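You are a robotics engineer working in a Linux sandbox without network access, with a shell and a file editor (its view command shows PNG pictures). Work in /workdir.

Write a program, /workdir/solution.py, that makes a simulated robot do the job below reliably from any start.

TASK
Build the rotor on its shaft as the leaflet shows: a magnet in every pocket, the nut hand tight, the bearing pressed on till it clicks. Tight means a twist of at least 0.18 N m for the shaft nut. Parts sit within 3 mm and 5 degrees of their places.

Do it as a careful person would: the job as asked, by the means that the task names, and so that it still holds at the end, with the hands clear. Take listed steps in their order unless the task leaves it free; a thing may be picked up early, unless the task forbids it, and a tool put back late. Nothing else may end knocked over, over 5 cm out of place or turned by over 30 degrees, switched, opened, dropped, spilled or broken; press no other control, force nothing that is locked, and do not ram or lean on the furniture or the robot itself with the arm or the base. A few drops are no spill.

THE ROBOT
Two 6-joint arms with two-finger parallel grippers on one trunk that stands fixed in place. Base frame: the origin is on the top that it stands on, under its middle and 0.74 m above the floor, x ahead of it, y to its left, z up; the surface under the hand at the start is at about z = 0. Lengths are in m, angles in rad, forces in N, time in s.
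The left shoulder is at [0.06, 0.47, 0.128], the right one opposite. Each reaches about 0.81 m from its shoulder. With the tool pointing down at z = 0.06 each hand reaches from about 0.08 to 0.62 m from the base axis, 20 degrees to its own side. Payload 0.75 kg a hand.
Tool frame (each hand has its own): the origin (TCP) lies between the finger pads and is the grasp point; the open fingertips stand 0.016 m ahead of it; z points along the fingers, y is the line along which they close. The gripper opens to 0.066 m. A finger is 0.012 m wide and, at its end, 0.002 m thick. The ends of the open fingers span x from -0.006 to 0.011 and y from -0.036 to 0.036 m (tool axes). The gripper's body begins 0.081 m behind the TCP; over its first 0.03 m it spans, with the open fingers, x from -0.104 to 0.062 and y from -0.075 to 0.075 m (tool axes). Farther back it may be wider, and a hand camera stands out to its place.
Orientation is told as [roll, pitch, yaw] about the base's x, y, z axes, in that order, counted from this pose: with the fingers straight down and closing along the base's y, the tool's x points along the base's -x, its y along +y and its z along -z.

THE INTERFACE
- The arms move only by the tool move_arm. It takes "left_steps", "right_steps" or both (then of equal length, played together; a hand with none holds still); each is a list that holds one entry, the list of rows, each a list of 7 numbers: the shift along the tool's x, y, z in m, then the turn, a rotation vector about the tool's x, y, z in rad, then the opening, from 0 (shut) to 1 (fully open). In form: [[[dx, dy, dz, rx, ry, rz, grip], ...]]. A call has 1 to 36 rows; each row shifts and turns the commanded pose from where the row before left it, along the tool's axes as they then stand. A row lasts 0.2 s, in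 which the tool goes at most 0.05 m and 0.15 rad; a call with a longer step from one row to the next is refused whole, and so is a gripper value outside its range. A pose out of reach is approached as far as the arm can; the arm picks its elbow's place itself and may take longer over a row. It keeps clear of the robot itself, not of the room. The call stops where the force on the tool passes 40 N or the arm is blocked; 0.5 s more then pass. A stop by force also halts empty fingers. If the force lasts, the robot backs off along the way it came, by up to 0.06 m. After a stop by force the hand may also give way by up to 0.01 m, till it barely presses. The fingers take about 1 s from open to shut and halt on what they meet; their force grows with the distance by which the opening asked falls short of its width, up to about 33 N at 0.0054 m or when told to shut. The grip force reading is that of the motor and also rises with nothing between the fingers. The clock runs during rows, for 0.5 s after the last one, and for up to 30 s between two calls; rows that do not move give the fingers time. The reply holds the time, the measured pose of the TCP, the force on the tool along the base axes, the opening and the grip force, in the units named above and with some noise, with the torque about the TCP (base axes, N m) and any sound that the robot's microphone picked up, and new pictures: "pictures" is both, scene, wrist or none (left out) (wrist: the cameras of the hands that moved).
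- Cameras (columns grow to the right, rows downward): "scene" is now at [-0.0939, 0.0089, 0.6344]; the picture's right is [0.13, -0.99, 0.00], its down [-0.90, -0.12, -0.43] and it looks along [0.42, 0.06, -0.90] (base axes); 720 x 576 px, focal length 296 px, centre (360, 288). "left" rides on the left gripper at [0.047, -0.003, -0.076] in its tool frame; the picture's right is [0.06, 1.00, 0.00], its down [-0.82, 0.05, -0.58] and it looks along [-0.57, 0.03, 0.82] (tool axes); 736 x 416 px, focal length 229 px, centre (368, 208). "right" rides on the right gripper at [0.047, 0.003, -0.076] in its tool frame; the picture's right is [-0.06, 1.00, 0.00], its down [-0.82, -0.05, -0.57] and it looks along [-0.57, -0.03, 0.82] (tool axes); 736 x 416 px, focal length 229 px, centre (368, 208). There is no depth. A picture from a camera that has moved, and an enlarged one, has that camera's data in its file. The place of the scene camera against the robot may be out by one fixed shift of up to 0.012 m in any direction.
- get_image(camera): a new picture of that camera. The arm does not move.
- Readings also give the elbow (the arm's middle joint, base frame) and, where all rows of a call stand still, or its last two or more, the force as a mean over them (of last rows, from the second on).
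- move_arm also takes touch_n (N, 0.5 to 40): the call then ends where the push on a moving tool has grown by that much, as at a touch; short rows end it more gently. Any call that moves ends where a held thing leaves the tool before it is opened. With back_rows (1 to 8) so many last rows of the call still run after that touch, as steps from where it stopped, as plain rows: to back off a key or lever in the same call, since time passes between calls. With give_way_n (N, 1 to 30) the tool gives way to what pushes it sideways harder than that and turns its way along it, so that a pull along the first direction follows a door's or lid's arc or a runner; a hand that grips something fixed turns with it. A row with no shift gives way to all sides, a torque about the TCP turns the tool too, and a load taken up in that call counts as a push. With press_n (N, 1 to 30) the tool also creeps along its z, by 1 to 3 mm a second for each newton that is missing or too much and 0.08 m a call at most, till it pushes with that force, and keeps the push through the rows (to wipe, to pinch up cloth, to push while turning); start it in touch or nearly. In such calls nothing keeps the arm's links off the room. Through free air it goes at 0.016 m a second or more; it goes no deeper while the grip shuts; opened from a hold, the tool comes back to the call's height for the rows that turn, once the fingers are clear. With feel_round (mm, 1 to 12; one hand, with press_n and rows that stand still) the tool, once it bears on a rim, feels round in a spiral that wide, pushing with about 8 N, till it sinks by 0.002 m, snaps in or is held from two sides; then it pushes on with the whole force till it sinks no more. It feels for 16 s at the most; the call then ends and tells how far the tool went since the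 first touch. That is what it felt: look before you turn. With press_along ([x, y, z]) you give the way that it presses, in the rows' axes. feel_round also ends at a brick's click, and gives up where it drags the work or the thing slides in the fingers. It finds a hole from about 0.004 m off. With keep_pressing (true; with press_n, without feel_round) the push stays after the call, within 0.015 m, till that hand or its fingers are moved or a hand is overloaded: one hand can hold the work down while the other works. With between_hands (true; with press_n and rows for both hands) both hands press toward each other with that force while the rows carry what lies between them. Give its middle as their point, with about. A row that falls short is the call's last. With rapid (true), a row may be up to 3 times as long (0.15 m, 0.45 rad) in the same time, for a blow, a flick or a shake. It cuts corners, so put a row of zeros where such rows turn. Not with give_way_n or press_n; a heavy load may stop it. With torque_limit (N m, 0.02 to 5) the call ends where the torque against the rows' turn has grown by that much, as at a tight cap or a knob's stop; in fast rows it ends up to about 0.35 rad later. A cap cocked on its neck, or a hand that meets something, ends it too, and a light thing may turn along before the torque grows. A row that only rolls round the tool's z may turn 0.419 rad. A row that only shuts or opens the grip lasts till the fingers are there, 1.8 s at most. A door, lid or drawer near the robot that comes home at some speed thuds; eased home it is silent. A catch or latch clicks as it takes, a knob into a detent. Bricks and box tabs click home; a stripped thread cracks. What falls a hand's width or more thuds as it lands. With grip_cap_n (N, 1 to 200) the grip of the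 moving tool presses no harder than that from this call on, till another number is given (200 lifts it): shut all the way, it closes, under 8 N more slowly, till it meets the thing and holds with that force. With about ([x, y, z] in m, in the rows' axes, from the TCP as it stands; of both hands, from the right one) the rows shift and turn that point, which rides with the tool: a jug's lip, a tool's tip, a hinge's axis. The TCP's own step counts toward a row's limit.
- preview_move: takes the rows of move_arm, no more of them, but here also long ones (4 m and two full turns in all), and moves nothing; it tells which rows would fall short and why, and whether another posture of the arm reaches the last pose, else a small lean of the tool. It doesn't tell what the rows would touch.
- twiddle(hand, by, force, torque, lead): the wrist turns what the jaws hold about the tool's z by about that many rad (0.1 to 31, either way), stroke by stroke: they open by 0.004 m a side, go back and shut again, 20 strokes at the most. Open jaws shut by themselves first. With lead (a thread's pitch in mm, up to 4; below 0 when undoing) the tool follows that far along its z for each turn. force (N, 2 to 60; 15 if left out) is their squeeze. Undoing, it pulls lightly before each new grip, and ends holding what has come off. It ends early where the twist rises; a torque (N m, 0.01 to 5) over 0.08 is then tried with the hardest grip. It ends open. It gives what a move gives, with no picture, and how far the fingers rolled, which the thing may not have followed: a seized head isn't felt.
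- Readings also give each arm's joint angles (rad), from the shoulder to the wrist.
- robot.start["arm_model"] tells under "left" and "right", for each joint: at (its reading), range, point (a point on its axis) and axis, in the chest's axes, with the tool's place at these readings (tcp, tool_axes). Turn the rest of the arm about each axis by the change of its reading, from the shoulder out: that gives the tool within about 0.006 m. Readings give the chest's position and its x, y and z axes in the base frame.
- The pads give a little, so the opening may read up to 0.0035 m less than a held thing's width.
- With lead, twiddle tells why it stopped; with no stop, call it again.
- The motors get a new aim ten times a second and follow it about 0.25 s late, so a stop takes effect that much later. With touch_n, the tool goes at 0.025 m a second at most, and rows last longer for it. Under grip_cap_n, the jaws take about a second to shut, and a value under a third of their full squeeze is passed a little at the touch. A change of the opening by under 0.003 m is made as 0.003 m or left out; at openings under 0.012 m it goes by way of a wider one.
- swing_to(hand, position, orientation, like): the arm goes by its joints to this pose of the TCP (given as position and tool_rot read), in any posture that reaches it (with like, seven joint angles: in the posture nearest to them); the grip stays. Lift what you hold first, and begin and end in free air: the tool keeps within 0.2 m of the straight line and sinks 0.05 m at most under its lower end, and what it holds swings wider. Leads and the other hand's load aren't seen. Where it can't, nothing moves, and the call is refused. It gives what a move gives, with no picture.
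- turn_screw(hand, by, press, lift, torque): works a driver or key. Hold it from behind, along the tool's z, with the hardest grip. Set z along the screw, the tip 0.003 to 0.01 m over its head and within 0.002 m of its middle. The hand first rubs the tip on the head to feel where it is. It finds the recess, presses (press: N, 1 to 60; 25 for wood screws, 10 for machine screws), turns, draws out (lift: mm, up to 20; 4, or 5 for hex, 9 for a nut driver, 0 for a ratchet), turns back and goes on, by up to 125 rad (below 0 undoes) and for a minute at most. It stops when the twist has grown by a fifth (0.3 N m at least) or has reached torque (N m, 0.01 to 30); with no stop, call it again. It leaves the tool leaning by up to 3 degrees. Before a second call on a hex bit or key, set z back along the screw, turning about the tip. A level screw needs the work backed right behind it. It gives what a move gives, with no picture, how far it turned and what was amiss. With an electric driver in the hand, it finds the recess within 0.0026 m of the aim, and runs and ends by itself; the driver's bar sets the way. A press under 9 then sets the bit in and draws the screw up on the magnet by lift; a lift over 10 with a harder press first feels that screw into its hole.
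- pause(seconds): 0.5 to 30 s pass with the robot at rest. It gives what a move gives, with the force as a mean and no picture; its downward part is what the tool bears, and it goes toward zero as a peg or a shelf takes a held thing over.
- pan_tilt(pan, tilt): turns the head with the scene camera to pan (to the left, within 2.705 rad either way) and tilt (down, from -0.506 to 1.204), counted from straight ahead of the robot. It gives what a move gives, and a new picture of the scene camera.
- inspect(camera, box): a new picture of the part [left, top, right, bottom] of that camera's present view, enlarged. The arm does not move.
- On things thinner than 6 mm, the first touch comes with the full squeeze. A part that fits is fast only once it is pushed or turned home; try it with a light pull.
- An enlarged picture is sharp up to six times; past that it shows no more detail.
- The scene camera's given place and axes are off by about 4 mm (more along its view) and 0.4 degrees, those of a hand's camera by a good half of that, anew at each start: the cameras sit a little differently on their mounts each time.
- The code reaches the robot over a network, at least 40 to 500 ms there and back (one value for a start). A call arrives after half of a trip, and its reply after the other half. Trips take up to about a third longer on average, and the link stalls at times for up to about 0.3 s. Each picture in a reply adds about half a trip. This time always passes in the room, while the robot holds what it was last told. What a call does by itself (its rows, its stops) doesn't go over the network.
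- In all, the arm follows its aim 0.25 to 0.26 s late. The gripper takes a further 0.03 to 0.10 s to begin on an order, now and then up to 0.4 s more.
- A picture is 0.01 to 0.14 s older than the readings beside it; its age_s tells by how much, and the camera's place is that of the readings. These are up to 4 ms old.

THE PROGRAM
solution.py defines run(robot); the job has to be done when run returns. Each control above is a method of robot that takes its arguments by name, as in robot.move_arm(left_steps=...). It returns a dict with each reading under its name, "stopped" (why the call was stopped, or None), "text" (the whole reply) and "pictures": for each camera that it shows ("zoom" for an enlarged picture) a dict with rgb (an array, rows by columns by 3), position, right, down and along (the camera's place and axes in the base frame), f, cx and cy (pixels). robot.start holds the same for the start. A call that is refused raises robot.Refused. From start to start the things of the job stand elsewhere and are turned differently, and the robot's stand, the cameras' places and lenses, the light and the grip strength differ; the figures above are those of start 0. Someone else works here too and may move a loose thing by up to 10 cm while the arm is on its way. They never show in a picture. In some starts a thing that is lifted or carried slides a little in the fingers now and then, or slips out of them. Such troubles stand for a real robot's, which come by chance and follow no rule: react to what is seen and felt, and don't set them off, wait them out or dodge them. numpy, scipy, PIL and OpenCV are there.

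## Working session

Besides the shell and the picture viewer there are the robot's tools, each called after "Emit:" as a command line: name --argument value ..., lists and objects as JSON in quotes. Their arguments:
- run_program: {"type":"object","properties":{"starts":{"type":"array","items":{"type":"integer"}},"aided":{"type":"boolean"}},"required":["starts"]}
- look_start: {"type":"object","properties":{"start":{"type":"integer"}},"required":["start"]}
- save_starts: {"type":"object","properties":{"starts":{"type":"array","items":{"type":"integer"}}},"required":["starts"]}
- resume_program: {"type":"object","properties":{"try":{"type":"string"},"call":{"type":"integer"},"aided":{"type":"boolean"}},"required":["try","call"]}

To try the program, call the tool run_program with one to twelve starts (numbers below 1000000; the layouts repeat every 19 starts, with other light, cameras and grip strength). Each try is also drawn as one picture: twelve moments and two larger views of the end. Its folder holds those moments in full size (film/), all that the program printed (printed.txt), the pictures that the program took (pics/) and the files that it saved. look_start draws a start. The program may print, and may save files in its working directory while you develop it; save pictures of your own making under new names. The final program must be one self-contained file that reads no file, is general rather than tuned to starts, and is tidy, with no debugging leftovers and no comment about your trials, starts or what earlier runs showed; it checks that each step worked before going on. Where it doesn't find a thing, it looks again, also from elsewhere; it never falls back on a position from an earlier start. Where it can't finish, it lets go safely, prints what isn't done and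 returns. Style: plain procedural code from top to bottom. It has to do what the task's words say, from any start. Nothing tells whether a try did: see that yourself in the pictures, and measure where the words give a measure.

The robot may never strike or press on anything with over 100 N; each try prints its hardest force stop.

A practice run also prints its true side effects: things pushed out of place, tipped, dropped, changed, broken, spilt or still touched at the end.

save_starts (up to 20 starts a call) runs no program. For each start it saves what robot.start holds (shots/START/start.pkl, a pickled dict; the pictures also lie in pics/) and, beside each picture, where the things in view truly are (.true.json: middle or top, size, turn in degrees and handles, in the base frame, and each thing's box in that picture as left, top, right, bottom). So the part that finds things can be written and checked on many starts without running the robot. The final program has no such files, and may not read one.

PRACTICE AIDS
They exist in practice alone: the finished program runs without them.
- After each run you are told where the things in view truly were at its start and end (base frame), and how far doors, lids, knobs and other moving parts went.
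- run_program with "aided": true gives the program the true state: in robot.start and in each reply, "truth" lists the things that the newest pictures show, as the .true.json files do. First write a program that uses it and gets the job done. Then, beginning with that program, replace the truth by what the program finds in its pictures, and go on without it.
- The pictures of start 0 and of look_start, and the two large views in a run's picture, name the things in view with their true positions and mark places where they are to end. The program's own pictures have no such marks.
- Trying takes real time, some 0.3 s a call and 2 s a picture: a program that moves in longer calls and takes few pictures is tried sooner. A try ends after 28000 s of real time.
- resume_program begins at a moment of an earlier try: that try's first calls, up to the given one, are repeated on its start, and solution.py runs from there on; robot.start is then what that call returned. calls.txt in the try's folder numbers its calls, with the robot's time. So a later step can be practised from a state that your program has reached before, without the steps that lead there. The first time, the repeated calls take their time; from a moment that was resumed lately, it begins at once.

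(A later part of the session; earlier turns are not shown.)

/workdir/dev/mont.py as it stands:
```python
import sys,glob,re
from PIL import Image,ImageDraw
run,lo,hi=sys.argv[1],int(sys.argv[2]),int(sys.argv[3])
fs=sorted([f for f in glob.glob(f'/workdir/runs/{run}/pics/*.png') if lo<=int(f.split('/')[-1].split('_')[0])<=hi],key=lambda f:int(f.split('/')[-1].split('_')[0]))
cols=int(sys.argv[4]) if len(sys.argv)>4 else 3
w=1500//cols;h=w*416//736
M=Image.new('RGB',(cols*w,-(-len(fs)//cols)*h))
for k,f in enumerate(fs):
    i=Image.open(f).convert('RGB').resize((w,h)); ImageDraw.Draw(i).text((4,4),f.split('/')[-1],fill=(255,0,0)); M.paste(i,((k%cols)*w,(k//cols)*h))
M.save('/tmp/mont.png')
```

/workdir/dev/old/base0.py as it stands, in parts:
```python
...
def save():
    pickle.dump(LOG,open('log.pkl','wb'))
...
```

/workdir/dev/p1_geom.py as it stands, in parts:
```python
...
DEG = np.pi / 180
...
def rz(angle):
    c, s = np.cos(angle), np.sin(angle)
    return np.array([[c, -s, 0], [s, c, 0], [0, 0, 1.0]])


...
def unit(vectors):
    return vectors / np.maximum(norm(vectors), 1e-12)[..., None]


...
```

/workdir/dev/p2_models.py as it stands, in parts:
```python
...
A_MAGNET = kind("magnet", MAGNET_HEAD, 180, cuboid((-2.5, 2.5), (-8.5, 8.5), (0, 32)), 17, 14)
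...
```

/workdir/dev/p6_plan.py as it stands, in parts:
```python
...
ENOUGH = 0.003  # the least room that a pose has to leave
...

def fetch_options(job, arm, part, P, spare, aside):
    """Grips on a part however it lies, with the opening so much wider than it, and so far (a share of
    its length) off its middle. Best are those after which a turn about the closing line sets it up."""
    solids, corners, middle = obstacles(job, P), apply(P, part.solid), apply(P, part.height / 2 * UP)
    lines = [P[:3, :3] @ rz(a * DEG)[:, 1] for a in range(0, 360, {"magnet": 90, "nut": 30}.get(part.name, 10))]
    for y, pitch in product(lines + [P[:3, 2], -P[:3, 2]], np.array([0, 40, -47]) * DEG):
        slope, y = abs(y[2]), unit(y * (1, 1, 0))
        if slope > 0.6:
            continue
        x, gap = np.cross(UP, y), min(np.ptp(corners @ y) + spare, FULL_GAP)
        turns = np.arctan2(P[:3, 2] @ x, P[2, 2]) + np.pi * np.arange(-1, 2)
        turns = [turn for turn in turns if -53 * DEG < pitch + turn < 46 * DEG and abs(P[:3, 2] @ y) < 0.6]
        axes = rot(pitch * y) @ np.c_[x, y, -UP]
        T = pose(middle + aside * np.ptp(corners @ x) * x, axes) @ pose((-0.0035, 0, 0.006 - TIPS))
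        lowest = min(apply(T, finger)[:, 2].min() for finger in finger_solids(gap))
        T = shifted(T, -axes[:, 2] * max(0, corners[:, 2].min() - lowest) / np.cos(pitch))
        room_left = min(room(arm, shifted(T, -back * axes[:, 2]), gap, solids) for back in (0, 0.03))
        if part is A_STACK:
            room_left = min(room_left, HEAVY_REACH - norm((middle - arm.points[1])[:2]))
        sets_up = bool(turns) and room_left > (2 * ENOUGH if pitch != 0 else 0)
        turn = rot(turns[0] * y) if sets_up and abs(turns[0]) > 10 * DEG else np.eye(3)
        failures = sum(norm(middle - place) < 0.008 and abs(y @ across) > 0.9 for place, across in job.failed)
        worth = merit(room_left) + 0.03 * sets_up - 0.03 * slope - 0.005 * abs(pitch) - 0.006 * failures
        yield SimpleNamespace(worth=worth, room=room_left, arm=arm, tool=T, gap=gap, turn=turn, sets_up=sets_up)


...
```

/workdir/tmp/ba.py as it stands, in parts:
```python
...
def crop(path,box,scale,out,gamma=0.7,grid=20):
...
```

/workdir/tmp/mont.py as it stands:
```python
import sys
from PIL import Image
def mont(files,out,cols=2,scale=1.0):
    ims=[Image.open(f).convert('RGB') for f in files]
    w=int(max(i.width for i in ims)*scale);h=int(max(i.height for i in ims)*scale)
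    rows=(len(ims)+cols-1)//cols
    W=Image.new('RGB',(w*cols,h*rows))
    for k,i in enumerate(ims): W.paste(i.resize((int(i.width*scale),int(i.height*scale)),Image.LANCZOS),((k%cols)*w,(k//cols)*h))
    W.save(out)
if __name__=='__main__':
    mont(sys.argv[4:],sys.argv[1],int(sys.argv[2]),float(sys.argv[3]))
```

```bash
cd /workdir; cat > /tmp/v1.py <<'EOF'
import inspect
src = open('/workdir/dev/p6_plan.py').read()
src = src[src.index('def fetch_options'):]
src = src.replace('def fetch_options(job, arm, part, P, spare, aside):', 'def fetch_options(job, arm, part, P, spare, aside, pitches=(0, 40, -47), skews=(0,)):')
src = src.replace('np.array([0, 40, -47]) * DEG):', 'np.array(pitches) * DEG, skews):').replace('for y, pitch in product', 'for y, pitch, skew in product').replace('unit(y * (1, 1, 0))', 'rz(skew * DEG) @ unit(y * (1, 1, 0))')
exec(src)
PIT = eval(os.environ['PIT']); SK = eval(os.environ['SK'])
def plan_fetch(job, part, P):
    options = []
    for spare, aside, *more in [(0.012, 0), (0.007, 0, PIT, SK), (0.007, 0.3, PIT, SK), (0.007, -0.3, PIT, SK)][:4 if part is A_MAGNET else 2]:
        options += [option for arm in job.arms for option in fetch_options(job, arm, part, P, spare, aside, *more)]
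        best = max(options, key=lambda option: option.worth)
        if best.worth > 3 * ENOUGH:
            break
    return best
EOF
export OMP_NUM_THREADS=1 OPENBLAS_NUM_THREADS=1; sed -i 's/Pool(8)/Pool(2)/' /tmp/b.py
N=12 PIT='(0,12,-12,22,-22,31,-33,40,-47)' SK='(0,)' python3 /tmp/b.py magnet /tmp/v1.py
```

```text
n 168 room>3mm 0.86  >0 0.90  >-5 0.95  >-15 1.00 time 1.1 max 2.3
132 x0.14 side r 33 az 140 room -12.5 lean 22
127 x0.11 up r 42 az -149 room -12.0 lean 0
127 x0.11 side r 30 az -143 room -10.8 lean 22
125 x0.26 up r 33 az 47 room -9.5 lean 22
122 x0.19 up r 31 az -113 room -8.8 lean 22
132 x0.14 flat r 48 az 146 room -6.1 lean 0
125 x0.26 side r 31 az -79 room -5.9 lean 33
127 x0.11 side r 51 az 93 room -5.2 lean 0
127 x0.11 flat r 52 az -160 room -5.0 lean 47
124 x0.15 side r 42 az 171 room -4.6 lean 12
132 x0.14 flat r 50 az -180 room -3.4 lean 0
129 x0.25 side r 29 az 40 room -3.3 lean 22
```

```bash
cd /workdir; export OMP_NUM_THREADS=1 OPENBLAS_NUM_THREADS=1
N=10 PIT='(0,12,-12,22,-22,31,-33,40,-47)' SK='(0,15,-15)' python3 /tmp/b.py magnet /tmp/v1.py; for p in nut bearing disc; do N=4 python3 /tmp/b.py $p;  N=4 PIT='(0,12,-12,22,-22,31,-33,40,-47)' SK='(0,)' python3 /tmp/b.py $p /tmp/v1.py; done
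```

```text
n 168 room>3mm 0.95  >0 0.98  >-5 0.99  >-15 1.00 time 2.3 max 5.9
127 x0.11 up r 42 az -149 room -7.3 lean 0
127 x0.11 side r 30 az -143 room -6.8 lean 12
132 x0.14 flat r 50 az -180 room -3.4 lean 0
132 x0.14 side r 33 az 140 room 0.9 lean 12
125 x0.26 side r 31 az -79 room 1.1 lean 22
133 x0.26 up r 61 az 118 room 2.3 lean 0
125 x0.26 up r 61 az 94 room 2.4 lean 0
129 x0.25 up r 64 az -75 room 2.4 lean 0
130 x0.14 flat r 47 az -169 room 3.2 lean 0
124 x0.15 up r 64 az -77 room 3.3 lean 0
n 168 room>3mm 0.77  >0 0.80  >-5 0.88  >-15 0.96 time 0.5 max 1.0
126 x0.10 up r 44 az -141 room -19.5 lean 0
127 x0.11 up r 40 az 142 room -19.5 lean 0
130 x0.14 up r 38 az 167 room -19.5 lean 0
130 x0.14 up r 38 az 173 room -19.5 lean 0
n 168 room>3mm 0.92  >0 0.96  >-5 0.98  >-15 0.99 time 0.8 max 1.8
127 x0.11 up r 40 az 142 room -19.5 lean 0
127 x0.11 up r 37 az -168 room -15.3 lean 47
126 x0.10 up r 44 az -141 room -13.6 lean 31
126 x0.10 up r 39 az 127 room -10.6 lean 40
n 168 room>3mm 0.88  >0 0.90  >-5 0.94  >-15 1.00 time 1.6 max 3.1
123 x0.16 up r 41 az 5 room -7.5 lean 0
124 x0.15 up r 40 az 161 room -7.5 lean 0
124 x0.15 up r 42 az 171 room -7.5 lean 0
127 x0.11 up r 40 az 142 room -7.5 lean 0
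Still running in the background as job /tmp/bash_jobs.1000/421451d24bbb (pid 15127).
```

```bash
kill -- -$(cat /tmp/bash_jobs.1000/421451d24bbb/pid) 2>/dev/null; cd /workdir; for f in runs/05[24]_*/log.txt; do grep -c 'heard: snap' $f; done | tr '\n' ' '; cat > solution.py <<'EOF'
def run(robot):
    print([l for l in robot.start['text'].split('\n') if not l.startswith(('left_', 'chest', 'head'))])
EOF
```

```text
1 1 1 1 1 1 1 1 1 1 1 1 1 1 
```

Emit:
resume_program --try "053_start1035" --call 582

```text
start 1035: the program ran to its end; ended at 968 s after 0 calls; force stops 0; side effects: rotor bearing is still touched; picture: runs/055_start1035/film.png
truly, at the start (base frame, m): lamination stack middle [0.207, 0.169, 0.016], turned 51.0 degrees; brass end disc middle [0.115, 0.092, 0.017], turned -120.0 degrees; brass end disc middle [0.115, 0.188, 0.017], turned -40.0 degrees; magnet blank middle [0.122, -0.19, 0.02], turned -90.0 degrees; magnet blank middle [0.122, -0.24, 0.02], turned -90.0 degrees; magnet blank middle [0.122, -0.29, 0.02], turned -90.0 degrees; magnet blank middle [0.178, -0.19, 0.02], turned -90.0 degrees; magnet blank middle [0.178, -0.24, 0.02], turned -90.0 degrees; magnet blank middle [0.178, -0.29, 0.02], turned -90.0 degrees; shaft nut middle [0.259, -0.305, 0.005], turned -159.0 degrees; rotor bearing middle [0.217, 0.019, 0.005], turned 178.0 degrees; rotor leaflet middle [0.412, -0.137, 0.133], turned -83.0 degrees; clipboard middle [0.415, 0.41, 0.009], turned -95.0 degrees
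truly, at the end (base frame, m): lamination stack middle [0.15, -0.05, 0.066], turned -92.0 degrees; brass end disc middle [0.15, -0.05, 0.085], turned -92.0 degrees; brass end disc middle [0.15, -0.05, 0.047], turned -91.0 degrees; rotor bearing middle [0.15, -0.05, 0.104], turned -165.0 degrees; rotor leaflet middle [0.412, -0.137, 0.133], turned -83.0 degrees; clipboard middle [0.415, 0.41, 0.009], turned -95.0 degrees
['time_s: 968.2', 'right_position: [0.1515, -0.0532, 0.115]', 'right_tool_rot: [-0.014, 0.011, -0.915]', 'right_wrist_force: [-0.7, -3.1, 5.6]', 'right_mean force: [-0.7, -2.5, 3.4]', 'right_ft_torque: [-0.07, -0.04, 0.04]', 'right_finger_gap: 0.0308', 'right_gripper_force: 32.9', 'right_joint angles: [1.347, 0.279, 0.0, 1.58, 0.017, 1.286, 2.255]', 'right_elbow: [0.091, -0.3341, 0.3999]', "right joints allow a turn about the tool's z of: [0.698, -5.236]"]
```

Emit:
resume_program --try "053_start1035" --call 581

```text
start 1035: the program ran to its end; ended at 967 s after 0 calls; force stops 0; side effects: rotor bearing is still touched; picture: runs/056_start1035/film.png
truly, at the start (base frame, m): lamination stack middle [0.207, 0.169, 0.016], turned 51.0 degrees; brass end disc middle [0.115, 0.092, 0.017], turned -120.0 degrees; brass end disc middle [0.115, 0.188, 0.017], turned -40.0 degrees; magnet blank middle [0.122, -0.19, 0.02], turned -90.0 degrees; magnet blank middle [0.122, -0.24, 0.02], turned -90.0 degrees; magnet blank middle [0.122, -0.29, 0.02], turned -90.0 degrees; magnet blank middle [0.178, -0.19, 0.02], turned -90.0 degrees; magnet blank middle [0.178, -0.24, 0.02], turned -90.0 degrees; magnet blank middle [0.178, -0.29, 0.02], turned -90.0 degrees; shaft nut middle [0.259, -0.305, 0.005], turned -159.0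 degrees; rotor bearing middle [0.217, 0.019, 0.005], turned 178.0 degrees; rotor leaflet middle [0.412, -0.137, 0.133], turned -83.0 degrees; clipboard middle [0.415, 0.41, 0.009], turned -95.0 degrees
truly, at the end (base frame, m): lamination stack middle [0.15, -0.05, 0.066], turned -92.0 degrees; brass end disc middle [0.15, -0.05, 0.085], turned -92.0 degrees; brass end disc middle [0.15, -0.05, 0.047], turned -91.0 degrees; shaft nut middle [0.15, -0.05, 0.092], turned 43.0 degrees; rotor bearing middle [0.15, -0.05, 0.108], turned -164.0 degrees; rotor leaflet middle [0.412, -0.137, 0.133], turned -83.0 degrees; clipboard middle [0.415, 0.41, 0.009], turned -95.0 degrees
['time_s: 966.5', 'right_position: [0.1515, -0.0532, 0.1187]', 'right_tool_rot: [-0.014, 0.016, -0.906]', 'right_wrist_force: [-1.0, -1.8, 1.5]', 'right_mean force: [-0.98, -1.88, 1.2]', 'right_ft_torque: [-0.12, -0.02, 0.04]', 'right_finger_gap: 0.0308', 'right_gripper_force: 32.9', 'right_joint angles: [1.344, 0.274, 0.0, 1.574, 0.023, 1.295, 2.243]', 'right_elbow: [0.091, -0.3351, 0.4009]', "right joints allow a turn about the tool's z of: [0.698, -5.236]"]
```

```bash
cd /workdir; cat > solution.py <<'EOF'
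def run(robot):
    for k in range(7):
        r = robot.move_arm(right_steps=[[[0, 0, 0.001 if k else 0.002, 0, 0, 0, 0]] + [[0] * 7] * 3], pictures="wrist")
        print([l for l in r['text'].split('\n') if l.startswith(('heard', 'stopp', 'right_pos', 'right_mean'))], [t['centre'] for t in r['truth'] if 'bearing' in t['name']])
EOF
```

```text
(no output)
```

Emit:
resume_program --try "053_start1035" --call 581 --aided true

```text
start 1035: the program ran to its end; ended at 977 s after 7 calls; force stops 0; side effects: rotor bearing is still touched; picture: runs/057_start1035/film.png
truly, at the start (base frame, m): lamination stack middle [0.207, 0.169, 0.016], turned 51.0 degrees; brass end disc middle [0.115, 0.092, 0.017], turned -120.0 degrees; brass end disc middle [0.115, 0.188, 0.017], turned -40.0 degrees; magnet blank middle [0.122, -0.19, 0.02], turned -90.0 degrees; magnet blank middle [0.122, -0.24, 0.02], turned -90.0 degrees; magnet blank middle [0.122, -0.29, 0.02], turned -90.0 degrees; magnet blank middle [0.178, -0.19, 0.02], turned -90.0 degrees; magnet blank middle [0.178, -0.24, 0.02], turned -90.0 degrees; magnet blank middle [0.178, -0.29, 0.02], turned -90.0 degrees; shaft nut middle [0.259, -0.305, 0.005], turned -159.0 degrees; rotor bearing middle [0.217, 0.019, 0.005], turned 178.0 degrees; rotor leaflet middle [0.412, -0.137, 0.133], turned -83.0 degrees; clipboard middle [0.415, 0.41, 0.009], turned -95.0 degrees
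truly, at the end (base frame, m): lamination stack middle [0.15, -0.05, 0.066], turned -92.0 degrees; brass end disc middle [0.15, -0.05, 0.085], turned -92.0 degrees; brass end disc middle [0.15, -0.05, 0.047], turned -91.0 degrees; rotor bearing middle [0.15, -0.05, 0.104], turned -164.0 degrees; rotor leaflet middle [0.412, -0.137, 0.133], turned -83.0 degrees; clipboard middle [0.415, 0.41, 0.009], turned -95.0 degrees
['right_position: [0.1518, -0.0531, 0.1166]', 'right_mean force: [0.0, 0.0, 0.54]'] [[0.15, -0.05, 0.106]]
['right_position: [0.1517, -0.0531, 0.116]', 'right_mean force: [0.15, 0.02, 0.67]'] [[0.15, -0.05, 0.105]]
['right_position: [0.1516, -0.0532, 0.1154]', 'right_mean force: [-0.23, -0.12, 0.72]'] [[0.15, -0.05, 0.104]]
['right_position: [0.1516, -0.0532, 0.1152]', 'right_mean force: [-0.59, -2.61, 6.04]'] [[0.15, -0.05, 0.104]]
['right_position: [0.1516, -0.0532, 0.1152]', 'right_mean force: [-1.15, -3.16, 9.77]'] [[0.15, -0.05, 0.104]]
['right_position: [0.1516, -0.0531, 0.1152]', 'right_mean force: [-0.94, -3.55, 9.96]'] [[0.15, -0.05, 0.104]]
['right_position: [0.1516, -0.0531, 0.1152]', 'right_mean force: [-0.94, -3.29, 13.12]'] [[0.15, -0.05, 0.104]]
```

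```bash
cd /workdir; sed -i 's/range(7)/range(16)/' solution.py; grep -B12 -A6 'heard: snap' runs/054_start1035/log.txt | cut -c1-170; grep -h -E 'on shaft bearing' runs/05[24]*/log.txt | cut -c1-120
```

```text
[626  1068s]    lower 105.3 z 127.5 [-0.1 -1.2  4.1 -0.4 -0.1  0. ] F [0.24, -1.41, 0.41] gap 30.8
[627  1074s]    wiggled z 121.6 [-0.4 -0.6 -0.8 -0.1  0.2  0.6] F [0.74, -5.5, -1.72] gap 30.8
[628  1076s]    lower 99.8 z 117.9 [-0.3 -1.   0.  -0.3  0.2  0.2] F [0.85, -3.73, 2.15] gap 30.8
[628  1076s] reached 99.8
[632  1080s] on shaft bearing 0.96 1.00 [157.8 -48.  100.3 179.4   0.1] TRUE [150 -50 105] 169.0
[632  1080s] ===== pressing the bearing checkpoint 632
[637  1088s]    glide z 142.7 [ 0.6  1.   0.2  0.2 -0.   0.3] F [0.43, -1.13, 0.79] gap 14.6
[638  1089s]    glide z 139.3 [-0.8  0.2  1.4  0.  -0.2  0. ] F [0.17, -2.06, 1.05] gap 14.6
[639  1090s]    glide z 134.9 [-0.4 -0.5  1.6 -0.2 -0.2  0.1] F [0.24, -2.13, 0.88] gap 14.6
[640  1091s]    glide z 130.0 [-0.7 -0.1  1.4 -0.2 -0.1  0. ] F [0.34, -2.31, 0.95] gap 14.6
[642  1094s]    push 6 z 125.3 [ 0.   0.8 -1.3  0.1  0.1  0.2] F [0.04, 1.07, 12.27] gap 14.6
[643  1096s]    push 10 z 125.3 [-0.1  0.7 -1.3  0.2  0.1  0.3] F [-0.3, 1.21, 16.43] gap 14.6
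[644  1097s]    >> move_arm ['heard: snap']
[644  1097s]    push 14 z 124.4 [-0.1  0.9 -2.2  0.3 -0.   0.3] F [-0.17, -1.05, 24.16] gap 14.6
[649  1103s] on shaft bearing 0.97 1.00 [158.1 -48.2  99.3 179.4   0.2] TRUE [150 -50 104] 169.0
[546  1172s] on shaft bearing 0.96 1.00 [191.6 -50.5  99.9 179.5   0.1] TRUE [200 -50 105] 43.0
[562  1200s] on shaft bearing 0.96 0.99 [191.6 -50.8  99.1 179.4   0.1] TRUE [200 -50 104] 43.0
[587  1099s] on shaft bearing 0.94 1.00 [155.8 -50.2 100.5 179.8   0.1] TRUE [150 -50 105] -121.0
[605  1126s] on shaft bearing 0.95 1.00 [155.6 -49.7  99.1 179.8   0.1] TRUE [150 -50 104] -121.0
[723  1159s] on shaft bearing 0.95 1.00 [ 146.1  -59.2  100.5 -179.7    0.1] TRUE [150 -50 105] 46.0
[739  1179s] on shaft bearing 0.95 1.00 [ 146.3  -58.9   99.3 -179.7    0. ] TRUE [150 -50 104] 46.0
[549   961s] on shaft bearing 0.93 0.99 [256.9  -6.5 100.2 180.    0.1] TRUE [250   0 105] 119.0
[569   988s] on shaft bearing 0.92 0.99 [257.1  -6.2  98.9 180.    0.1] TRUE [250   0 104] 119.0
[599   928s] on shaft bearing 0.96 1.00 [ 104.    -5.1  100.1 -180.     0.1] TRUE [100   0 105] 107.0
[618   952s] on shaft bearing 0.93 0.99 [ 104.    -5.4   98.9 -180.     0. ] TRUE [100   0 104] 107.0
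[509   811s] on shaft bearing 0.97 1.00 [ 108.4  -42.9  100.4 -179.9    0.1] TRUE [100 -50 105] 102.0
[526   832s] on shaft bearing 0.96 0.98 [ 108.1  -43.    99.3 -179.9    0.1] TRUE [100 -50 104] 102.0
[689  1285s] on shaft bearing 0.95 1.00 [200.3 -51.4  98.6 179.4   0.1] TRUE [200 -50 105] -112.0
[706  1310s] on shaft bearing 0.96 0.98 [200.1 -51.7  97.6 179.3   0.1] TRUE [200 -50 104] -112.0
[558   888s] on shaft bearing 0.95 0.99 [ 253.     0.8  100.4 -179.8    0.1] TRUE [250   0 105] 15.0
[578   912s] on shaft bearing 0.95 0.99 [ 252.9    1.2   99.2 -179.8    0. ] TRUE [250   0 104] 15.0
[614  1177s] on shaft bearing 0.98 1.00 [ 139.5   -0.6   99.9 -179.6    0.2] TRUE [150   0 105] -60.0
[632  1204s] on shaft bearing 0.96 0.98 [ 139.6   -0.5   98.8 -179.6    0.1] TRUE [150   0 104] -59.0
[658  1189s] on shaft bearing 0.97 1.00 [ 203.1    8.3   99.5 -179.9    0.1] TRUE [200   0 105] 68.0
[677  1216s] on shaft bearing 0.96 1.00 [ 202.9    8.2   98.2 -179.9    0.1] TRUE [200   0 104] 68.0
[734  1322s] on shaft bearing 0.97 1.00 [ 140.2    9.9  100.1 -179.6    0.2] TRUE [150   0 105] 43.0
[752  1348s] on shaft bearing 0.96 1.00 [ 140.2    9.6   99.  -179.6    0.1] TRUE [150   0 104] 43.0
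[546   973s] on shaft bearing 0.97 0.99 [ 259.1   -4.8  100.3 -180.     0.1] TRUE [250   0 105] -109.0
[565   999s] on shaft bearing 0.98 1.00 [ 259.3   -4.6   99.3 -180.     0.1] TRUE [250   0 104] -109.0
[725  1219s] on shaft bearing 0.95 1.00 [204.1   1.5  99.6 179.5   0. ] TRUE [200   0 105] 58.0
[743  1244s] on shaft bearing 0.96 1.00 [204.6   1.6  99.  179.5   0.1] TRUE [200   0 104] 58.0
[632  1080s] on shaft bearing 0.96 1.00 [157.8 -48.  100.3 179.4   0.1] TRUE [150 -50 105] 169.0
[649  1103s] on shaft bearing 0.97 1.00 [158.1 -48.2  99.3 179.4   0.2] TRUE [150 -50 104] 169.0
```

Emit:
resume_program --try "053_start1035" --call 581 --aided true

```text
start 1035: the program ran to its end; ended at 991 s after 16 calls; force stops 0; side effects: rotor bearing is still touched; picture: runs/058_start1035/film.png
truly, at the start (base frame, m): lamination stack middle [0.207, 0.169, 0.016], turned 51.0 degrees; brass end disc middle [0.115, 0.092, 0.017], turned -120.0 degrees; brass end disc middle [0.115, 0.188, 0.017], turned -40.0 degrees; magnet blank middle [0.122, -0.19, 0.02], turned -90.0 degrees; magnet blank middle [0.122, -0.24, 0.02], turned -90.0 degrees; magnet blank middle [0.122, -0.29, 0.02], turned -90.0 degrees; magnet blank middle [0.178, -0.19, 0.02], turned -90.0 degrees; magnet blank middle [0.178, -0.24, 0.02], turned -90.0 degrees; magnet blank middle [0.178, -0.29, 0.02], turned -90.0 degrees; shaft nut middle [0.259, -0.305, 0.005], turned -159.0 degrees; rotor bearing middle [0.217, 0.019, 0.005], turned 178.0 degrees; rotor leaflet middle [0.412, -0.137, 0.133], turned -83.0 degrees; clipboard middle [0.415, 0.41, 0.009], turned -95.0 degrees
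truly, at the end (base frame, m): lamination stack middle [0.15, -0.05, 0.066], turned -92.0 degrees; brass end disc middle [0.15, -0.05, 0.085], turned -92.0 degrees; brass end disc middle [0.15, -0.05, 0.047], turned -91.0 degrees; rotor bearing middle [0.15, -0.05, 0.104], turned -164.0 degrees; rotor leaflet middle [0.412, -0.137, 0.133], turned -83.0 degrees; clipboard middle [0.415, 0.41, 0.009], turned -95.0 degrees
['right_position: [0.1518, -0.0531, 0.1166]', 'right_mean force: [0.0, 0.0, 0.54]'] [[0.15, -0.05, 0.106]]
['right_position: [0.1517, -0.0531, 0.116]', 'right_mean force: [0.15, 0.02, 0.67]'] [[0.15, -0.05, 0.105]]
['right_position: [0.1516, -0.0532, 0.1154]', 'right_mean force: [-0.23, -0.12, 0.72]'] [[0.15, -0.05, 0.104]]
['right_position: [0.1516, -0.0532, 0.1152]', 'right_mean force: [-0.59, -2.61, 6.04]'] [[0.15, -0.05, 0.104]]
['right_position: [0.1516, -0.0532, 0.1152]', 'right_mean force: [-1.15, -3.16, 9.77]'] [[0.15, -0.05, 0.104]]
['right_position: [0.1516, -0.0531, 0.1152]', 'right_mean force: [-0.94, -3.55, 9.96]'] [[0.15, -0.05, 0.104]]
['right_position: [0.1516, -0.0531, 0.1152]', 'right_mean force: [-0.94, -3.29, 13.12]'] [[0.15, -0.05, 0.104]]
['right_position: [0.1516, -0.0531, 0.1151]', 'right_mean force: [-1.19, -3.93, 13.98]'] [[0.15, -0.05, 0.104]]
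['right_position: [0.1516, -0.0531, 0.1151]', 'right_mean force: [-1.08, -4.44, 14.57]'] [[0.15, -0.05, 0.104]]
['right_position: [0.1515, -0.0531, 0.1151]', 'right_mean force: [-0.91, -5.49, 15.84]'] [[0.15, -0.05, 0.104]]
['right_position: [0.1515, -0.0531, 0.115]', 'right_mean force: [-1.21, -5.4, 16.71]'] [[0.15, -0.05, 0.104]]
['right_position: [0.1515, -0.0531, 0.1149]', 'right_mean force: [-1.8, -6.24, 17.32]'] [[0.15, -0.05, 0.104]]
['right_position: [0.1513, -0.053, 0.1144]', 'right_mean force: [-2.13, -6.8, 17.67]'] [[0.15, -0.05, 0.104]]
['right_position: [0.1512, -0.0527, 0.1131]', 'right_mean force: [-1.69, -5.15, 17.68]'] [[0.15, -0.05, 0.104]]
['right_position: [0.1512, -0.0527, 0.1129]', 'right_mean force: [-1.73, -5.52, 17.37]'] [[0.15, -0.05, 0.104]]
['right_position: [0.1511, -0.0527, 0.1121]', 'right_mean force: [-2.01, -5.81, 17.82]'] [[0.15, -0.05, 0.104]]
```

```bash
cd /workdir; cat > solution.py <<'EOF'
def run(robot):
    r = robot.get_image(camera="right")
    print([t for t in r['truth'] if 'bearing' in t['name'] or 'nut' in t['name']])
EOF
ls runs/053_start1035/pics/*.png | sed 's/.*\///' | sort -n | tail -32 | tr '\n' ' '; python3 dev/mont.py 053_start1035 560 700 5; cat runs/053_start1035/calls.txt | sed -n 505,566p | tr '\n' ';'
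```

```text
441_zoom.png 444_zoom.png 452_zoom.png 457_zoom.png 472_zoom.png 473_zoom.png 487_zoom.png 497_zoom.png 507_zoom.png 516_zoom.png 526_zoom.png 537_zoom.png 548_zoom.png 572_zoom.png 576_zoom.png 581_zoom.png 592_scene.png 593_scene.png 594_zoom.png 595_zoom.png 596_zoom.png 597_zoom.png 598_zoom.png 599_zoom.png 603_zoom.png 608_zoom.png 612_zoom.png 615_zoom.png 621_zoom.png 626_zoom.png 642_zoom.png 661_zoom.png 505 856.7 s move_arm;506 858.2 s move_arm;507 859.7 s move_arm;508 861.1 s move_arm;509 862.6 s move_arm;510 863.9 s move_arm;511 865.3 s move_arm;512 866.6 s move_arm;513 867.8 s move_arm;514 869.9 s move_arm;515 871.7 s move_arm;516 875.3 s move_arm;517 877.6 s move_arm;518 877.8 s inspect;519 879.0 s move_arm;520 881.1 s move_arm;521 882.3 s move_arm;522 882.5 s inspect;523 883.9 s move_arm;524 885.1 s move_arm;525 886.5 s move_arm;526 888.1 s move_arm;527 888.3 s inspect;528 890.2 s move_arm;529 891.9 s move_arm;530 893.2 s move_arm;531 895.0 s move_arm;532 896.9 s move_arm;533 898.4 s move_arm;534 899.4 s move_arm;535 903.3 s move_arm;536 904.2 s swing_to;537 905.3 s pan_tilt;538 905.5 s get_image;539 905.8 s inspect;540 906.0 s inspect;541 906.3 s inspect;542 906.5 s inspect;543 906.7 s inspect;544 906.9 s inspect;545 911.8 s move_arm;546 913.7 s move_arm;547 914.7 s move_arm;548 914.9 s inspect;549 916.6 s move_arm;550 920.3 s move_arm;551 922.2 s move_arm;552 923.3 s move_arm;553 923.5 s inspect;554 927.1 s move_arm;555 929.2 s move_arm;556 931.3 s move_arm;557 931.4 s inspect;558 932.7 s move_arm;559 934.8 s move_arm;560 934.9 s inspect;561 936.3 s move_arm;562 937.5 s move_arm;563 938.8 s move_arm;564 940.1 s move_arm;565 941.6 s move_arm;566 941.7 s inspect;
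```

Emit:
resume_program --try "053_start1035" --call 581 --aided true

```text
start 1035: the program ran to its end; ended at 967 s after 1 calls; force stops 0; side effects: rotor bearing is still touched; picture: runs/059_start1035/film.png
truly, at the start (base frame, m): lamination stack middle [0.207, 0.169, 0.016], turned 51.0 degrees; brass end disc middle [0.115, 0.092, 0.017], turned -120.0 degrees; brass end disc middle [0.115, 0.188, 0.017], turned -40.0 degrees; magnet blank middle [0.122, -0.19, 0.02], turned -90.0 degrees; magnet blank middle [0.122, -0.24, 0.02], turned -90.0 degrees; magnet blank middle [0.122, -0.29, 0.02], turned -90.0 degrees; magnet blank middle [0.178, -0.19, 0.02], turned -90.0 degrees; magnet blank middle [0.178, -0.24, 0.02], turned -90.0 degrees; magnet blank middle [0.178, -0.29, 0.02], turned -90.0 degrees; shaft nut middle [0.259, -0.305, 0.005], turned -159.0 degrees; rotor bearing middle [0.217, 0.019, 0.005], turned 178.0 degrees; rotor leaflet middle [0.412, -0.137, 0.133], turned -83.0 degrees; clipboard middle [0.415, 0.41, 0.009], turned -95.0 degrees
truly, at the end (base frame, m): lamination stack middle [0.15, -0.05, 0.066], turned -92.0 degrees; brass end disc middle [0.15, -0.05, 0.085], turned -92.0 degrees; brass end disc middle [0.15, -0.05, 0.047], turned -91.0 degrees; shaft nut middle [0.15, -0.05, 0.092], turned 43.0 degrees; rotor bearing middle [0.15, -0.05, 0.108], turned -164.0 degrees; rotor leaflet middle [0.412, -0.137, 0.133], turned -83.0 degrees; clipboard middle [0.415, 0.41, 0.009], turned -95.0 degrees
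[{'name': 'shaft nut', 'centre': [0.15, -0.05, 0.092], 'size': [0.028, 0.024, 0.009], 'yaw': 43.0, 'tilt': 0, 'foot_top_z': [0.088, 0.097]}, {'name': 'rotor bearing', 'centre': [0.15, -0.05, 0.108], 'size': [0.032, 0.032, 0.01], 'yaw': -164.0, 'tilt': 180, 'foot_top_z': [0.103, 0.113]}]
```

View /tmp/mont.png

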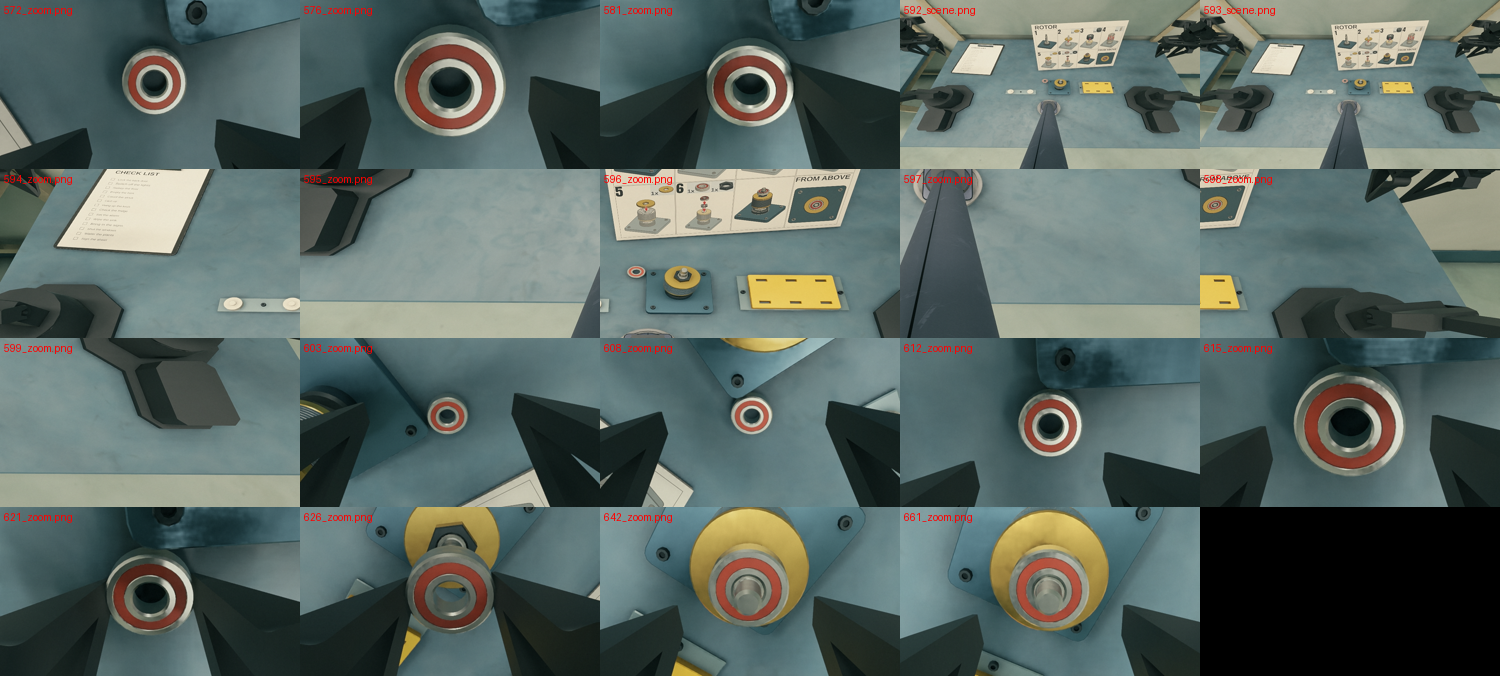

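```bash
cd /workdir; grep -E 'tilt 1[67][0-9]|tilt 180' runs/*/log.txt | grep -E 'on shaft|stack|lying (nut|bearing|disc|stack)' | awk '{print $1}' FS=: | sort | uniq -c; grep -E 'on shaft (nut|bearing|disc).*tilt 1[678][0-9]' runs/*/log.txt | cut -c1-150 | awk -F: '!s[$1]++'; python3 - <<'EOF'
from PIL import Image
a=Image.open('/workdir/runs/053_start1035/pics/576_zoom.png');b=Image.open('/workdir/runs/053_start1035/pics/615_zoom.png')
print(a.size)
M=Image.new('RGB',(1400,700)); 
for k,i in enumerate((a,b)):
    w,h=i.size; M.paste(i.crop((w//2-h*4//10,h//10,w//2+h*4//10,h*9//10)).resize((700,700),Image.LANCZOS),(700*k,0))
M.save('/tmp/m2.png')
EOF
```

```text
      7 runs/028_start2/log.txt
      2 runs/035_start79/log.txt
      1 runs/036_start75/log.txt
      1 runs/036_start82/log.txt
      9 runs/040_start116/log.txt
      2 runs/052_start128/log.txt
runs/028_start2/log.txt:[700  1028s] on shaft nut 0.62 0.62 [ 148.2   94.2   94.1 -175.9    0.1] TRUE [150 100 100] 124.0 tilt 180
runs/040_start116/log.txt:[658  1006s] on shaft nut 0.88 0.87 [159.7  99.9  95.1 179.3   0. ] TRUE [150 100 102] -60.0 tilt 180
(736, 416)
```

View /tmp/m2.png

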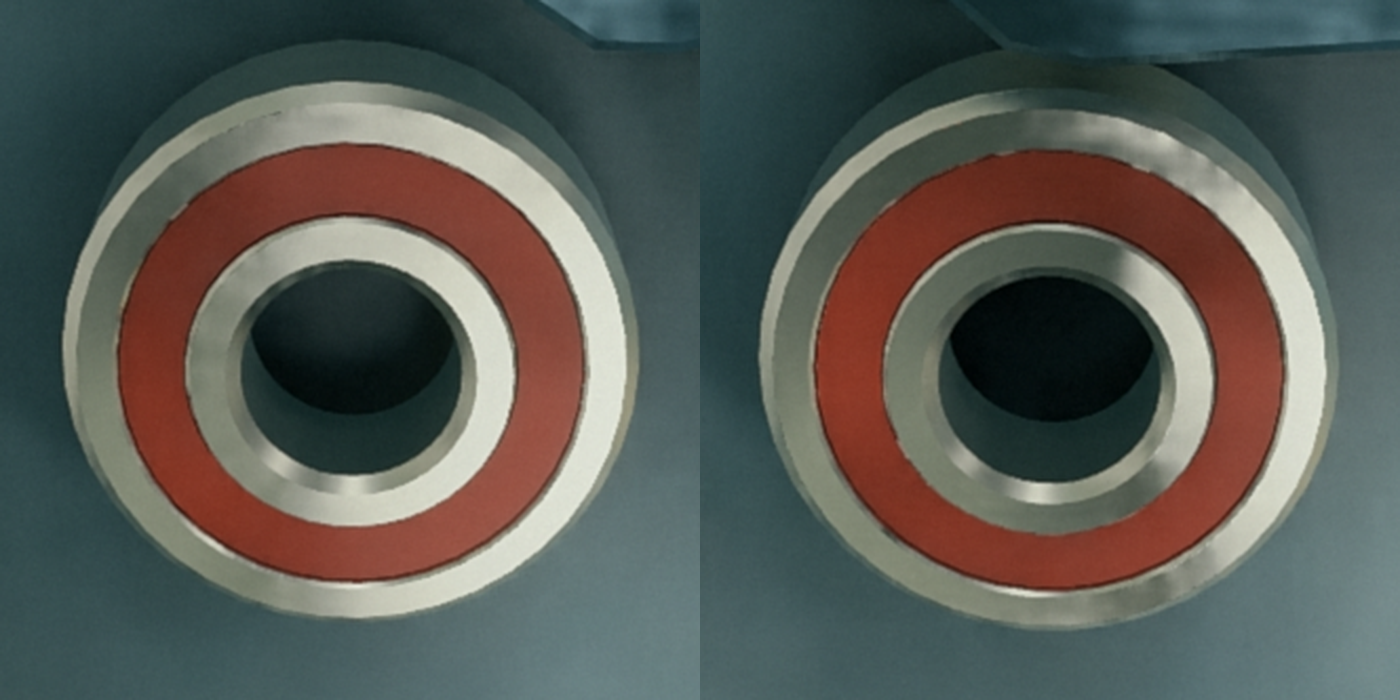

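```bash
cd /workdir; for r in 028_start2 035_start79 036_start75 036_start82 040_start116 052_start128; do echo == $r; grep -E 'tilt 1[67][0-9]|tilt 180' runs/$r/log.txt | grep -E 'on shaft|stack|lying (nut|bearing|disc|stack)' | cut -c1-130 | sed -n '1p;$p'; cat runs/$r/printed.txt | tail -3 | cut -c1-200; done; grep -E 'look_for (bearing|nut|disc|stack)|fetch' runs/*/log.txt | grep -A1 -E 'look_for (bearing|nut|disc|stack).*tilt (8|9)[0-9]' | cut -c1-220 | head -30
```

```text
== 028_start2
[628   914s] lying nut 0.96 [ 202.5 -327.5   -0.2   30.1    0. ] TRUE [ 205 -320    5] 150.0 tilt 180
[764  1203s] on shaft nut 0.57 0.63 [ 148.3   94.2   86.5 -179.7    0.2] TRUE [150 100  93] 120.0 tilt 180
== 035_start79
[358   609s] lying disc 1.00 [108.3 235.9  -0.8   0.    0.1] TRUE [119 231   3] 50.0 tilt 180
[362   614s] lying disc 0.98 [108.4 235.5  -0.3   0.    0.1] TRUE [119 231   3] 50.0 tilt 180
disc ok 19; stack ok 18; nut ok 74; magnet ok 83; bearing ok 24; disc ok 19; 
== 036_start75
[114   177s] look_for stack [289.93  51.84  -0.  ] 0.025 0.93 [290.4  52.4  -0.2   0.    0.4] [290.  52.  16.] TRUE [286  65  16] 
[114   177s] look_for stack [289.93  51.84  -0.  ] 0.025 0.93 [290.4  52.4  -0.2   0.    0.4] [290.  52.  16.] TRUE [286  65  16] 
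disc ok 19; stack ok 19; nut ok 18; magnet ok 351; bearing ok 19; 
== 036_start82
[112   150s] look_for stack [234.87 387.43   0.  ] 0.025 0.93 [235.  386.5   0.1  -0.    0.6] [235. 387.  16.] TRUE [241 382  16] 
[112   150s] look_for stack [234.87 387.43   0.  ] 0.025 0.93 [235.  386.5   0.1  -0.    0.6] [235. 387.  16.] TRUE [241 382  16] 
disc ok 19; stack ok 18; nut ok 18; magnet ok 103; bearing ok 48; 
== 040_start116
[591   896s] lying nut 0.93 [ 225.5 -144.4    0.3   46.6    0. ] TRUE [ 217 -142    5] -13.0 tilt 180
[727  1199s] on shaft nut 0.68 0.75 [ 160.6   99.3   86.2 -179.5    0.1] TRUE [150 100  93] 1.0 tilt 180
== 052_start128
[627  1179s] lying bearing 0.99 [ 234.2 -390.2    2.2   -0.     0. ] TRUE [ 238 -387    5] -44.0 tilt 180
[630  1184s] lying bearing 0.99 [ 233.9 -390.6    2.2    0.     0.1] TRUE [ 238 -387    5] -44.0 tilt 180
The nut is tightened with 0.38 N m.
The bearing is home, with a click.
runs/027_start9/log.txt:[338   605s] look_for stack 0.90 [  89.5   35.    26.2 -111.2   89.5] [84. 20. 26.] TRUE [80 21 27] 159.0 tilt 90
runs/027_start9/log.txt:[338   605s] fetch left 0.005 [ 87.   18.8  36.6   0.  180. ] 44.4 False [   0.     0.     0.  -111.2   89.5]
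runs/027_start9/log.txt:[375   678s] look_for stack 0.85 [ 45.8 107.6  26.4 129.   90.5] [ 36. 120.  26.] TRUE [ 32 121  27] -141.0 tilt 90
runs/027_start9/log.txt:[375   678s] fetch left 0.052 [ 29.8 127.2  31.9 129.  140. ] 66.0 True [  0.   0.   0. 126. 180.]
--
runs/035_start74/log.txt:[138   216s] look_for stack [262.26 138.44   0.  ] 0.025 0.25 [280.5 162.6  -2.1  -0.3   1. ] [280. 163.  14.] TRUE [270 170  27] 156.0 tilt 90
runs/035_start74/log.txt:[148   233s] look_for stack [278.53 177.29   0.  ] 0.025 0.87 [ 281.4  191.2   27.1 -114.2   89.9] [275. 177.  27.] TRUE [270 170  27] 156.0 tilt 90
runs/035_start74/log.txt:[148   233s] fetch left 0.037 [272.7 172.   36.7  65.8 133. ] 66.0 True [   0.     0.     0.  -114.2    0. ]
--
runs/035_start75/log.txt:[144   234s] look_for stack [224.27  30.16   0.  ] 0.025 0.20 [249.9   8.3  41.2 159.7  74.8] [235.  14.  45.] TRUE [353 -32  27] 170.0 tilt 90
runs/035_start75/log.txt:[154   250s] look_for stack [246.65  26.13   0.  ] 0.025 0.17 [259.5   9.   41.5 172.7  90. ] [244.  11.  42.] TRUE [353 -32  27] 170.0 tilt 90
runs/035_start75/log.txt:[164   267s] look_for stack [250.33 -71.39   0.  ] 0.025 0.21 [240.6 -48.6  25.4 168.1  90.6] [225. -45.  25.] TRUE [353 -32  27] 170.0 tilt 90
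runs/035_start75/log.txt:[174   285s] look_for stack [118.68 108.72   0.  ] 0.025 0.22 [141.4  95.   22.3 -90.2  45.7] [141.  84.  34.] TRUE [353 -32  27] 170.0 tilt 90
runs/035_start75/log.txt:[184   303s] look_for stack [265.11  35.81   0.  ] 0.025 0.16 [ 253.3   20.1   20.9 -169.8   46.5] [242.  18.  32.] TRUE [353 -32  27] 170.0 tilt 90
runs/035_start75/log.txt:[194   320s] look_for stack [121.45 129.97   0.  ] 0.025 0.24 [ 94.9 152.8  28.8  11.1  90.3] [111. 156.  29.] TRUE [353 -32  27] 170.0 tilt 90
runs/035_start75/log.txt:[205   346s] look_for stack [ 181.2  -154.48    0.  ] 0.025 0.16 [ 177.2 -145.2   42.4   89.    89.4] [ 178. -129.   43.] TRUE [353 -32  27] 170.0 tilt 90
runs/035_start75/log.txt:[215   364s] look_for stack [ 125.2 -154.1    0. ] 0.025 0.24 [ 127.1 -143.2   39.4   89.9   70. ] [ 127. -128.   45.] TRUE [353 -32  27] 170.0 tilt 90
runs/035_start75/log.txt:[226   389s] look_for stack [120.08 226.61   0.  ] 0.025 0.15 [ 130.3  204.9   27.4 -172.2   74.1] [115. 203.  32.] TRUE [353 -32  27] 170.0 tilt 90
runs/035_start75/log.txt:[237   414s] look_for stack [ 180.86 -204.48    0.  ] 0.025 0.02 [ 175.3 -191.9   27.6    5.    90.8] [ 191. -191.   27.] TRUE [353 -32  27] 170.0 tilt 90
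runs/035_start75/log.txt:[247   435s] look_for stack [ 124.86 -204.1     0.  ] 0.025 0.02 [  97.6 -222.6   25.     7.5   89.9] [ 113. -221.   25.] TRUE [353 -32  27] 170.0 tilt 90
runs/035_start75/log.txt:[254   446s] look_for stack [153.01 -12.92  43.7 ] 0.009 0.32 [ 178.   -17.4   70.  -179.2   88.6] [162. -18.  70.] TRUE [353 -32  27] 170.0 tilt 90
runs/035_start75/log.txt:[264   467s] look_for stack [280.  80.   0.] 0.08 0.15 [335.1  14.   38.1 -43.1  90. ] [347.   3.  38.] TRUE [353 -32  27] 170.0 tilt 90
runs/035_start75/log.txt:[274   484s] look_for stack [120.  80.   0.] 0.08 0.20 [107.2 137.7  26.3  13.5  90.2] [123. 141.  26.] TRUE [353 -32  27] 170.0 tilt 90
runs/035_start75/log.txt:[285   506s] look_for stack [280. -80.   0.] 0.08 0.55 [353.8 -62.3  27.6  81.5  89.8] [356. -46.  28.] TRUE [353 -32  27] 170.0 tilt 90
runs/035_start75/log.txt:[285   506s] fetch left 0.021 [351.1 -45.7  37.2  -8.5 133. ] 44.2 False [ 0.   0.   0.  81.5 89.8]
runs/035_start75/log.txt:[329   596s] look_for stack [321.07  23.17   0.  ] 0.025 0.84 [326.6  37.7  27.6 -99.5  90.3] [324.  22.  28.] TRUE [321  35  27] 170.0 tilt 90
runs/035_start75/log.txt:[329   596s] fetch left 0.024 [320.5  22.5  37.8   0.  180. ] 44.3 False [ 0.   0.   0.  80.5 89.7]
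runs/035_start75/log.txt:[372   682s] look_for stack [320.76  23.83   0.  ] 0.025 0.84 [324.1  39.6  27.5 -99.8  90.3] [321.  24.  27.] TRUE [318  37  27] 170.0 tilt 90
runs/035_start75/log.txt:[372   682s] fetch left 0.025 [317.9  24.4  37.7   0.  180. ] 44.3 False [ 0.   0.   0.  80.2 89.7]
runs/035_start75/log.txt:[415   767s] look_for stack [321.12  23.06   0.  ] 0.025 0.83 [317.1  39.9  27.6 -99.3  90.4] [315.  24.  27.] TRUE [311  37  27] 171.0 tilt 90
```

```bash
cd /workdir; grep -E 'on shaft nut|stroke|tighten|=====|TROUBLE' runs/040_start116/log.txt | tail -32 | cut -c1-130;  grep -E 'on shaft nut|stroke|tighten|=====|TROUBLE' runs/028_start2/log.txt | tail -22 | cut -c1-130
```

```text
[373   551s] ===== magnet 5 checkpoint 373
[442   666s] ===== magnet 6 checkpoint 442
[507   775s] ===== second disc checkpoint 507
[544   826s] ===== nut checkpoint 544
[658  1006s] on shaft nut 0.88 0.87 [159.7  99.9  95.1 179.3   0. ] TRUE [150 100 102] -60.0 tilt 180
[658  1006s] ===== tightening the nut checkpoint 658
[659  1006s] on shaft nut 0.87 0.87 [159.6 100.1  94.5 179.3   0.1] TRUE [150 100 102] -60.0 tilt 180
[670  1032s] stroke 0 z 94.5 left 8.1
[673  1035s] on shaft nut 0.67 0.77 [ 160.4   99.3   93.7 -177.3    0.1] TRUE [150 100 100] 3.0 tilt 180
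[678  1056s] stroke 1 z 92.9 left 6.8
[681  1059s] on shaft nut 0.82 0.90 [ 160.4   99.2   92.4 -173.6    0.1] 
[686  1081s] stroke 2 z 91.4 left 5.6
[689  1084s] on shaft nut 0.69 0.75 [ 160.7   99.2   91.3 -178.6    0.1] TRUE [150 100  98] 122.0 tilt 180
[695  1107s] stroke 3 z 90.1 left 4.3
[698  1109s] on shaft nut 0.74 0.80 [ 160.7   99.3   90.3 -175.5    0.1] TRUE [150 100  97] -175.0 tilt 180
[705  1134s] stroke 4 z 89.0 left 3.1
[708  1136s] on shaft nut 0.81 0.88 [ 160.6   99.4   89.  -173.     0.1] TRUE [150 100  95] -113.0 tilt 180
[714  1160s] stroke 5 z 87.7 left 1.8
[717  1162s] on shaft nut 0.68 0.78 [ 160.7   99.2   87.6 -178.9    0.1] 
[724  1196s] stroke 6 z 86.4 left 0.6
[727  1199s] on shaft nut 0.68 0.75 [ 160.6   99.3   86.2 -179.5    0.1] TRUE [150 100  93] 1.0 tilt 180
[735  1222s] tighten j6 -66.7 0.15 0.0231
[736  1223s] tighten j6 -65.1 0.14 0.0233
[737  1225s] tighten j6 -63.7 0.15 0.0233
[738  1226s] tighten j6 -62.4 0.22 0.0233
[739  1228s] tighten j6 -60.4 0.21 0.0233
[740  1229s] tighten j6 -59.2 0.23 0.0233
[741  1230s] tighten j6 -57.3 0.25 0.0233
[742  1232s] tighten j6 -56.1 0.36 0.0235
[742  1232s] stroke 7 z 86.0 left 0.2
[747  1239s] ===== bearing checkpoint 747
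[857  1428s] ===== pressing the bearing checkpoint 857
[706  1051s] stroke 1 z 94.3 left 6.8
[709  1054s] on shaft nut 0.67 0.72 [ 148.2   94.    93.  -173.1    0.2] TRUE [150 100  99] -173.0 tilt 180
[715  1076s] stroke 2 z 92.4 left 5.6
[718  1079s] on shaft nut 0.61 0.62 [ 148.3   94.    91.4 -177.5    0.1] TRUE [150 100  98] -118.0 tilt 180
[725  1103s] stroke 3 z 90.7 left 4.3
[728  1106s] on shaft nut 0.70 0.75 [ 148.4   94.2   90.1 -173.5    0.2] TRUE [150 100  97] -54.0 tilt 180
[734  1128s] stroke 4 z 89.1 left 3.1
[737  1131s] on shaft nut 0.63 0.65 [ 148.5   94.2   89.1 -177.1    0.1] 
[746  1158s] stroke 5 z 87.9 left 1.8
[749  1160s] on shaft nut 0.79 0.82 [ 148.4   94.1   87.8 -173.     0.3] 
[761  1200s] stroke 6 z 86.6 left 0.5
[764  1203s] on shaft nut 0.57 0.63 [ 148.3   94.2   86.5 -179.7    0.2] TRUE [150 100  93] 120.0 tilt 180
[777  1231s] tighten j6 -64.6 0.09 0.0235
[778  1232s] tighten j6 -63.7 0.22 0.0235
[779  1234s] tighten j6 -62.2 0.27 0.0235
[780  1235s] tighten j6 -60.5 0.27 0.0235
[781  1237s] tighten j6 -59.0 0.27 0.0235
[782  1238s] tighten j6 -57.5 0.29 0.0235
[783  1240s] tighten j6 -56.0 0.37 0.0235
[783  1240s] stroke 7 z 86.2 left 0.2
[788  1246s] ===== bearing checkpoint 788
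[819  1294s] ===== pressing the bearing checkpoint 819
```

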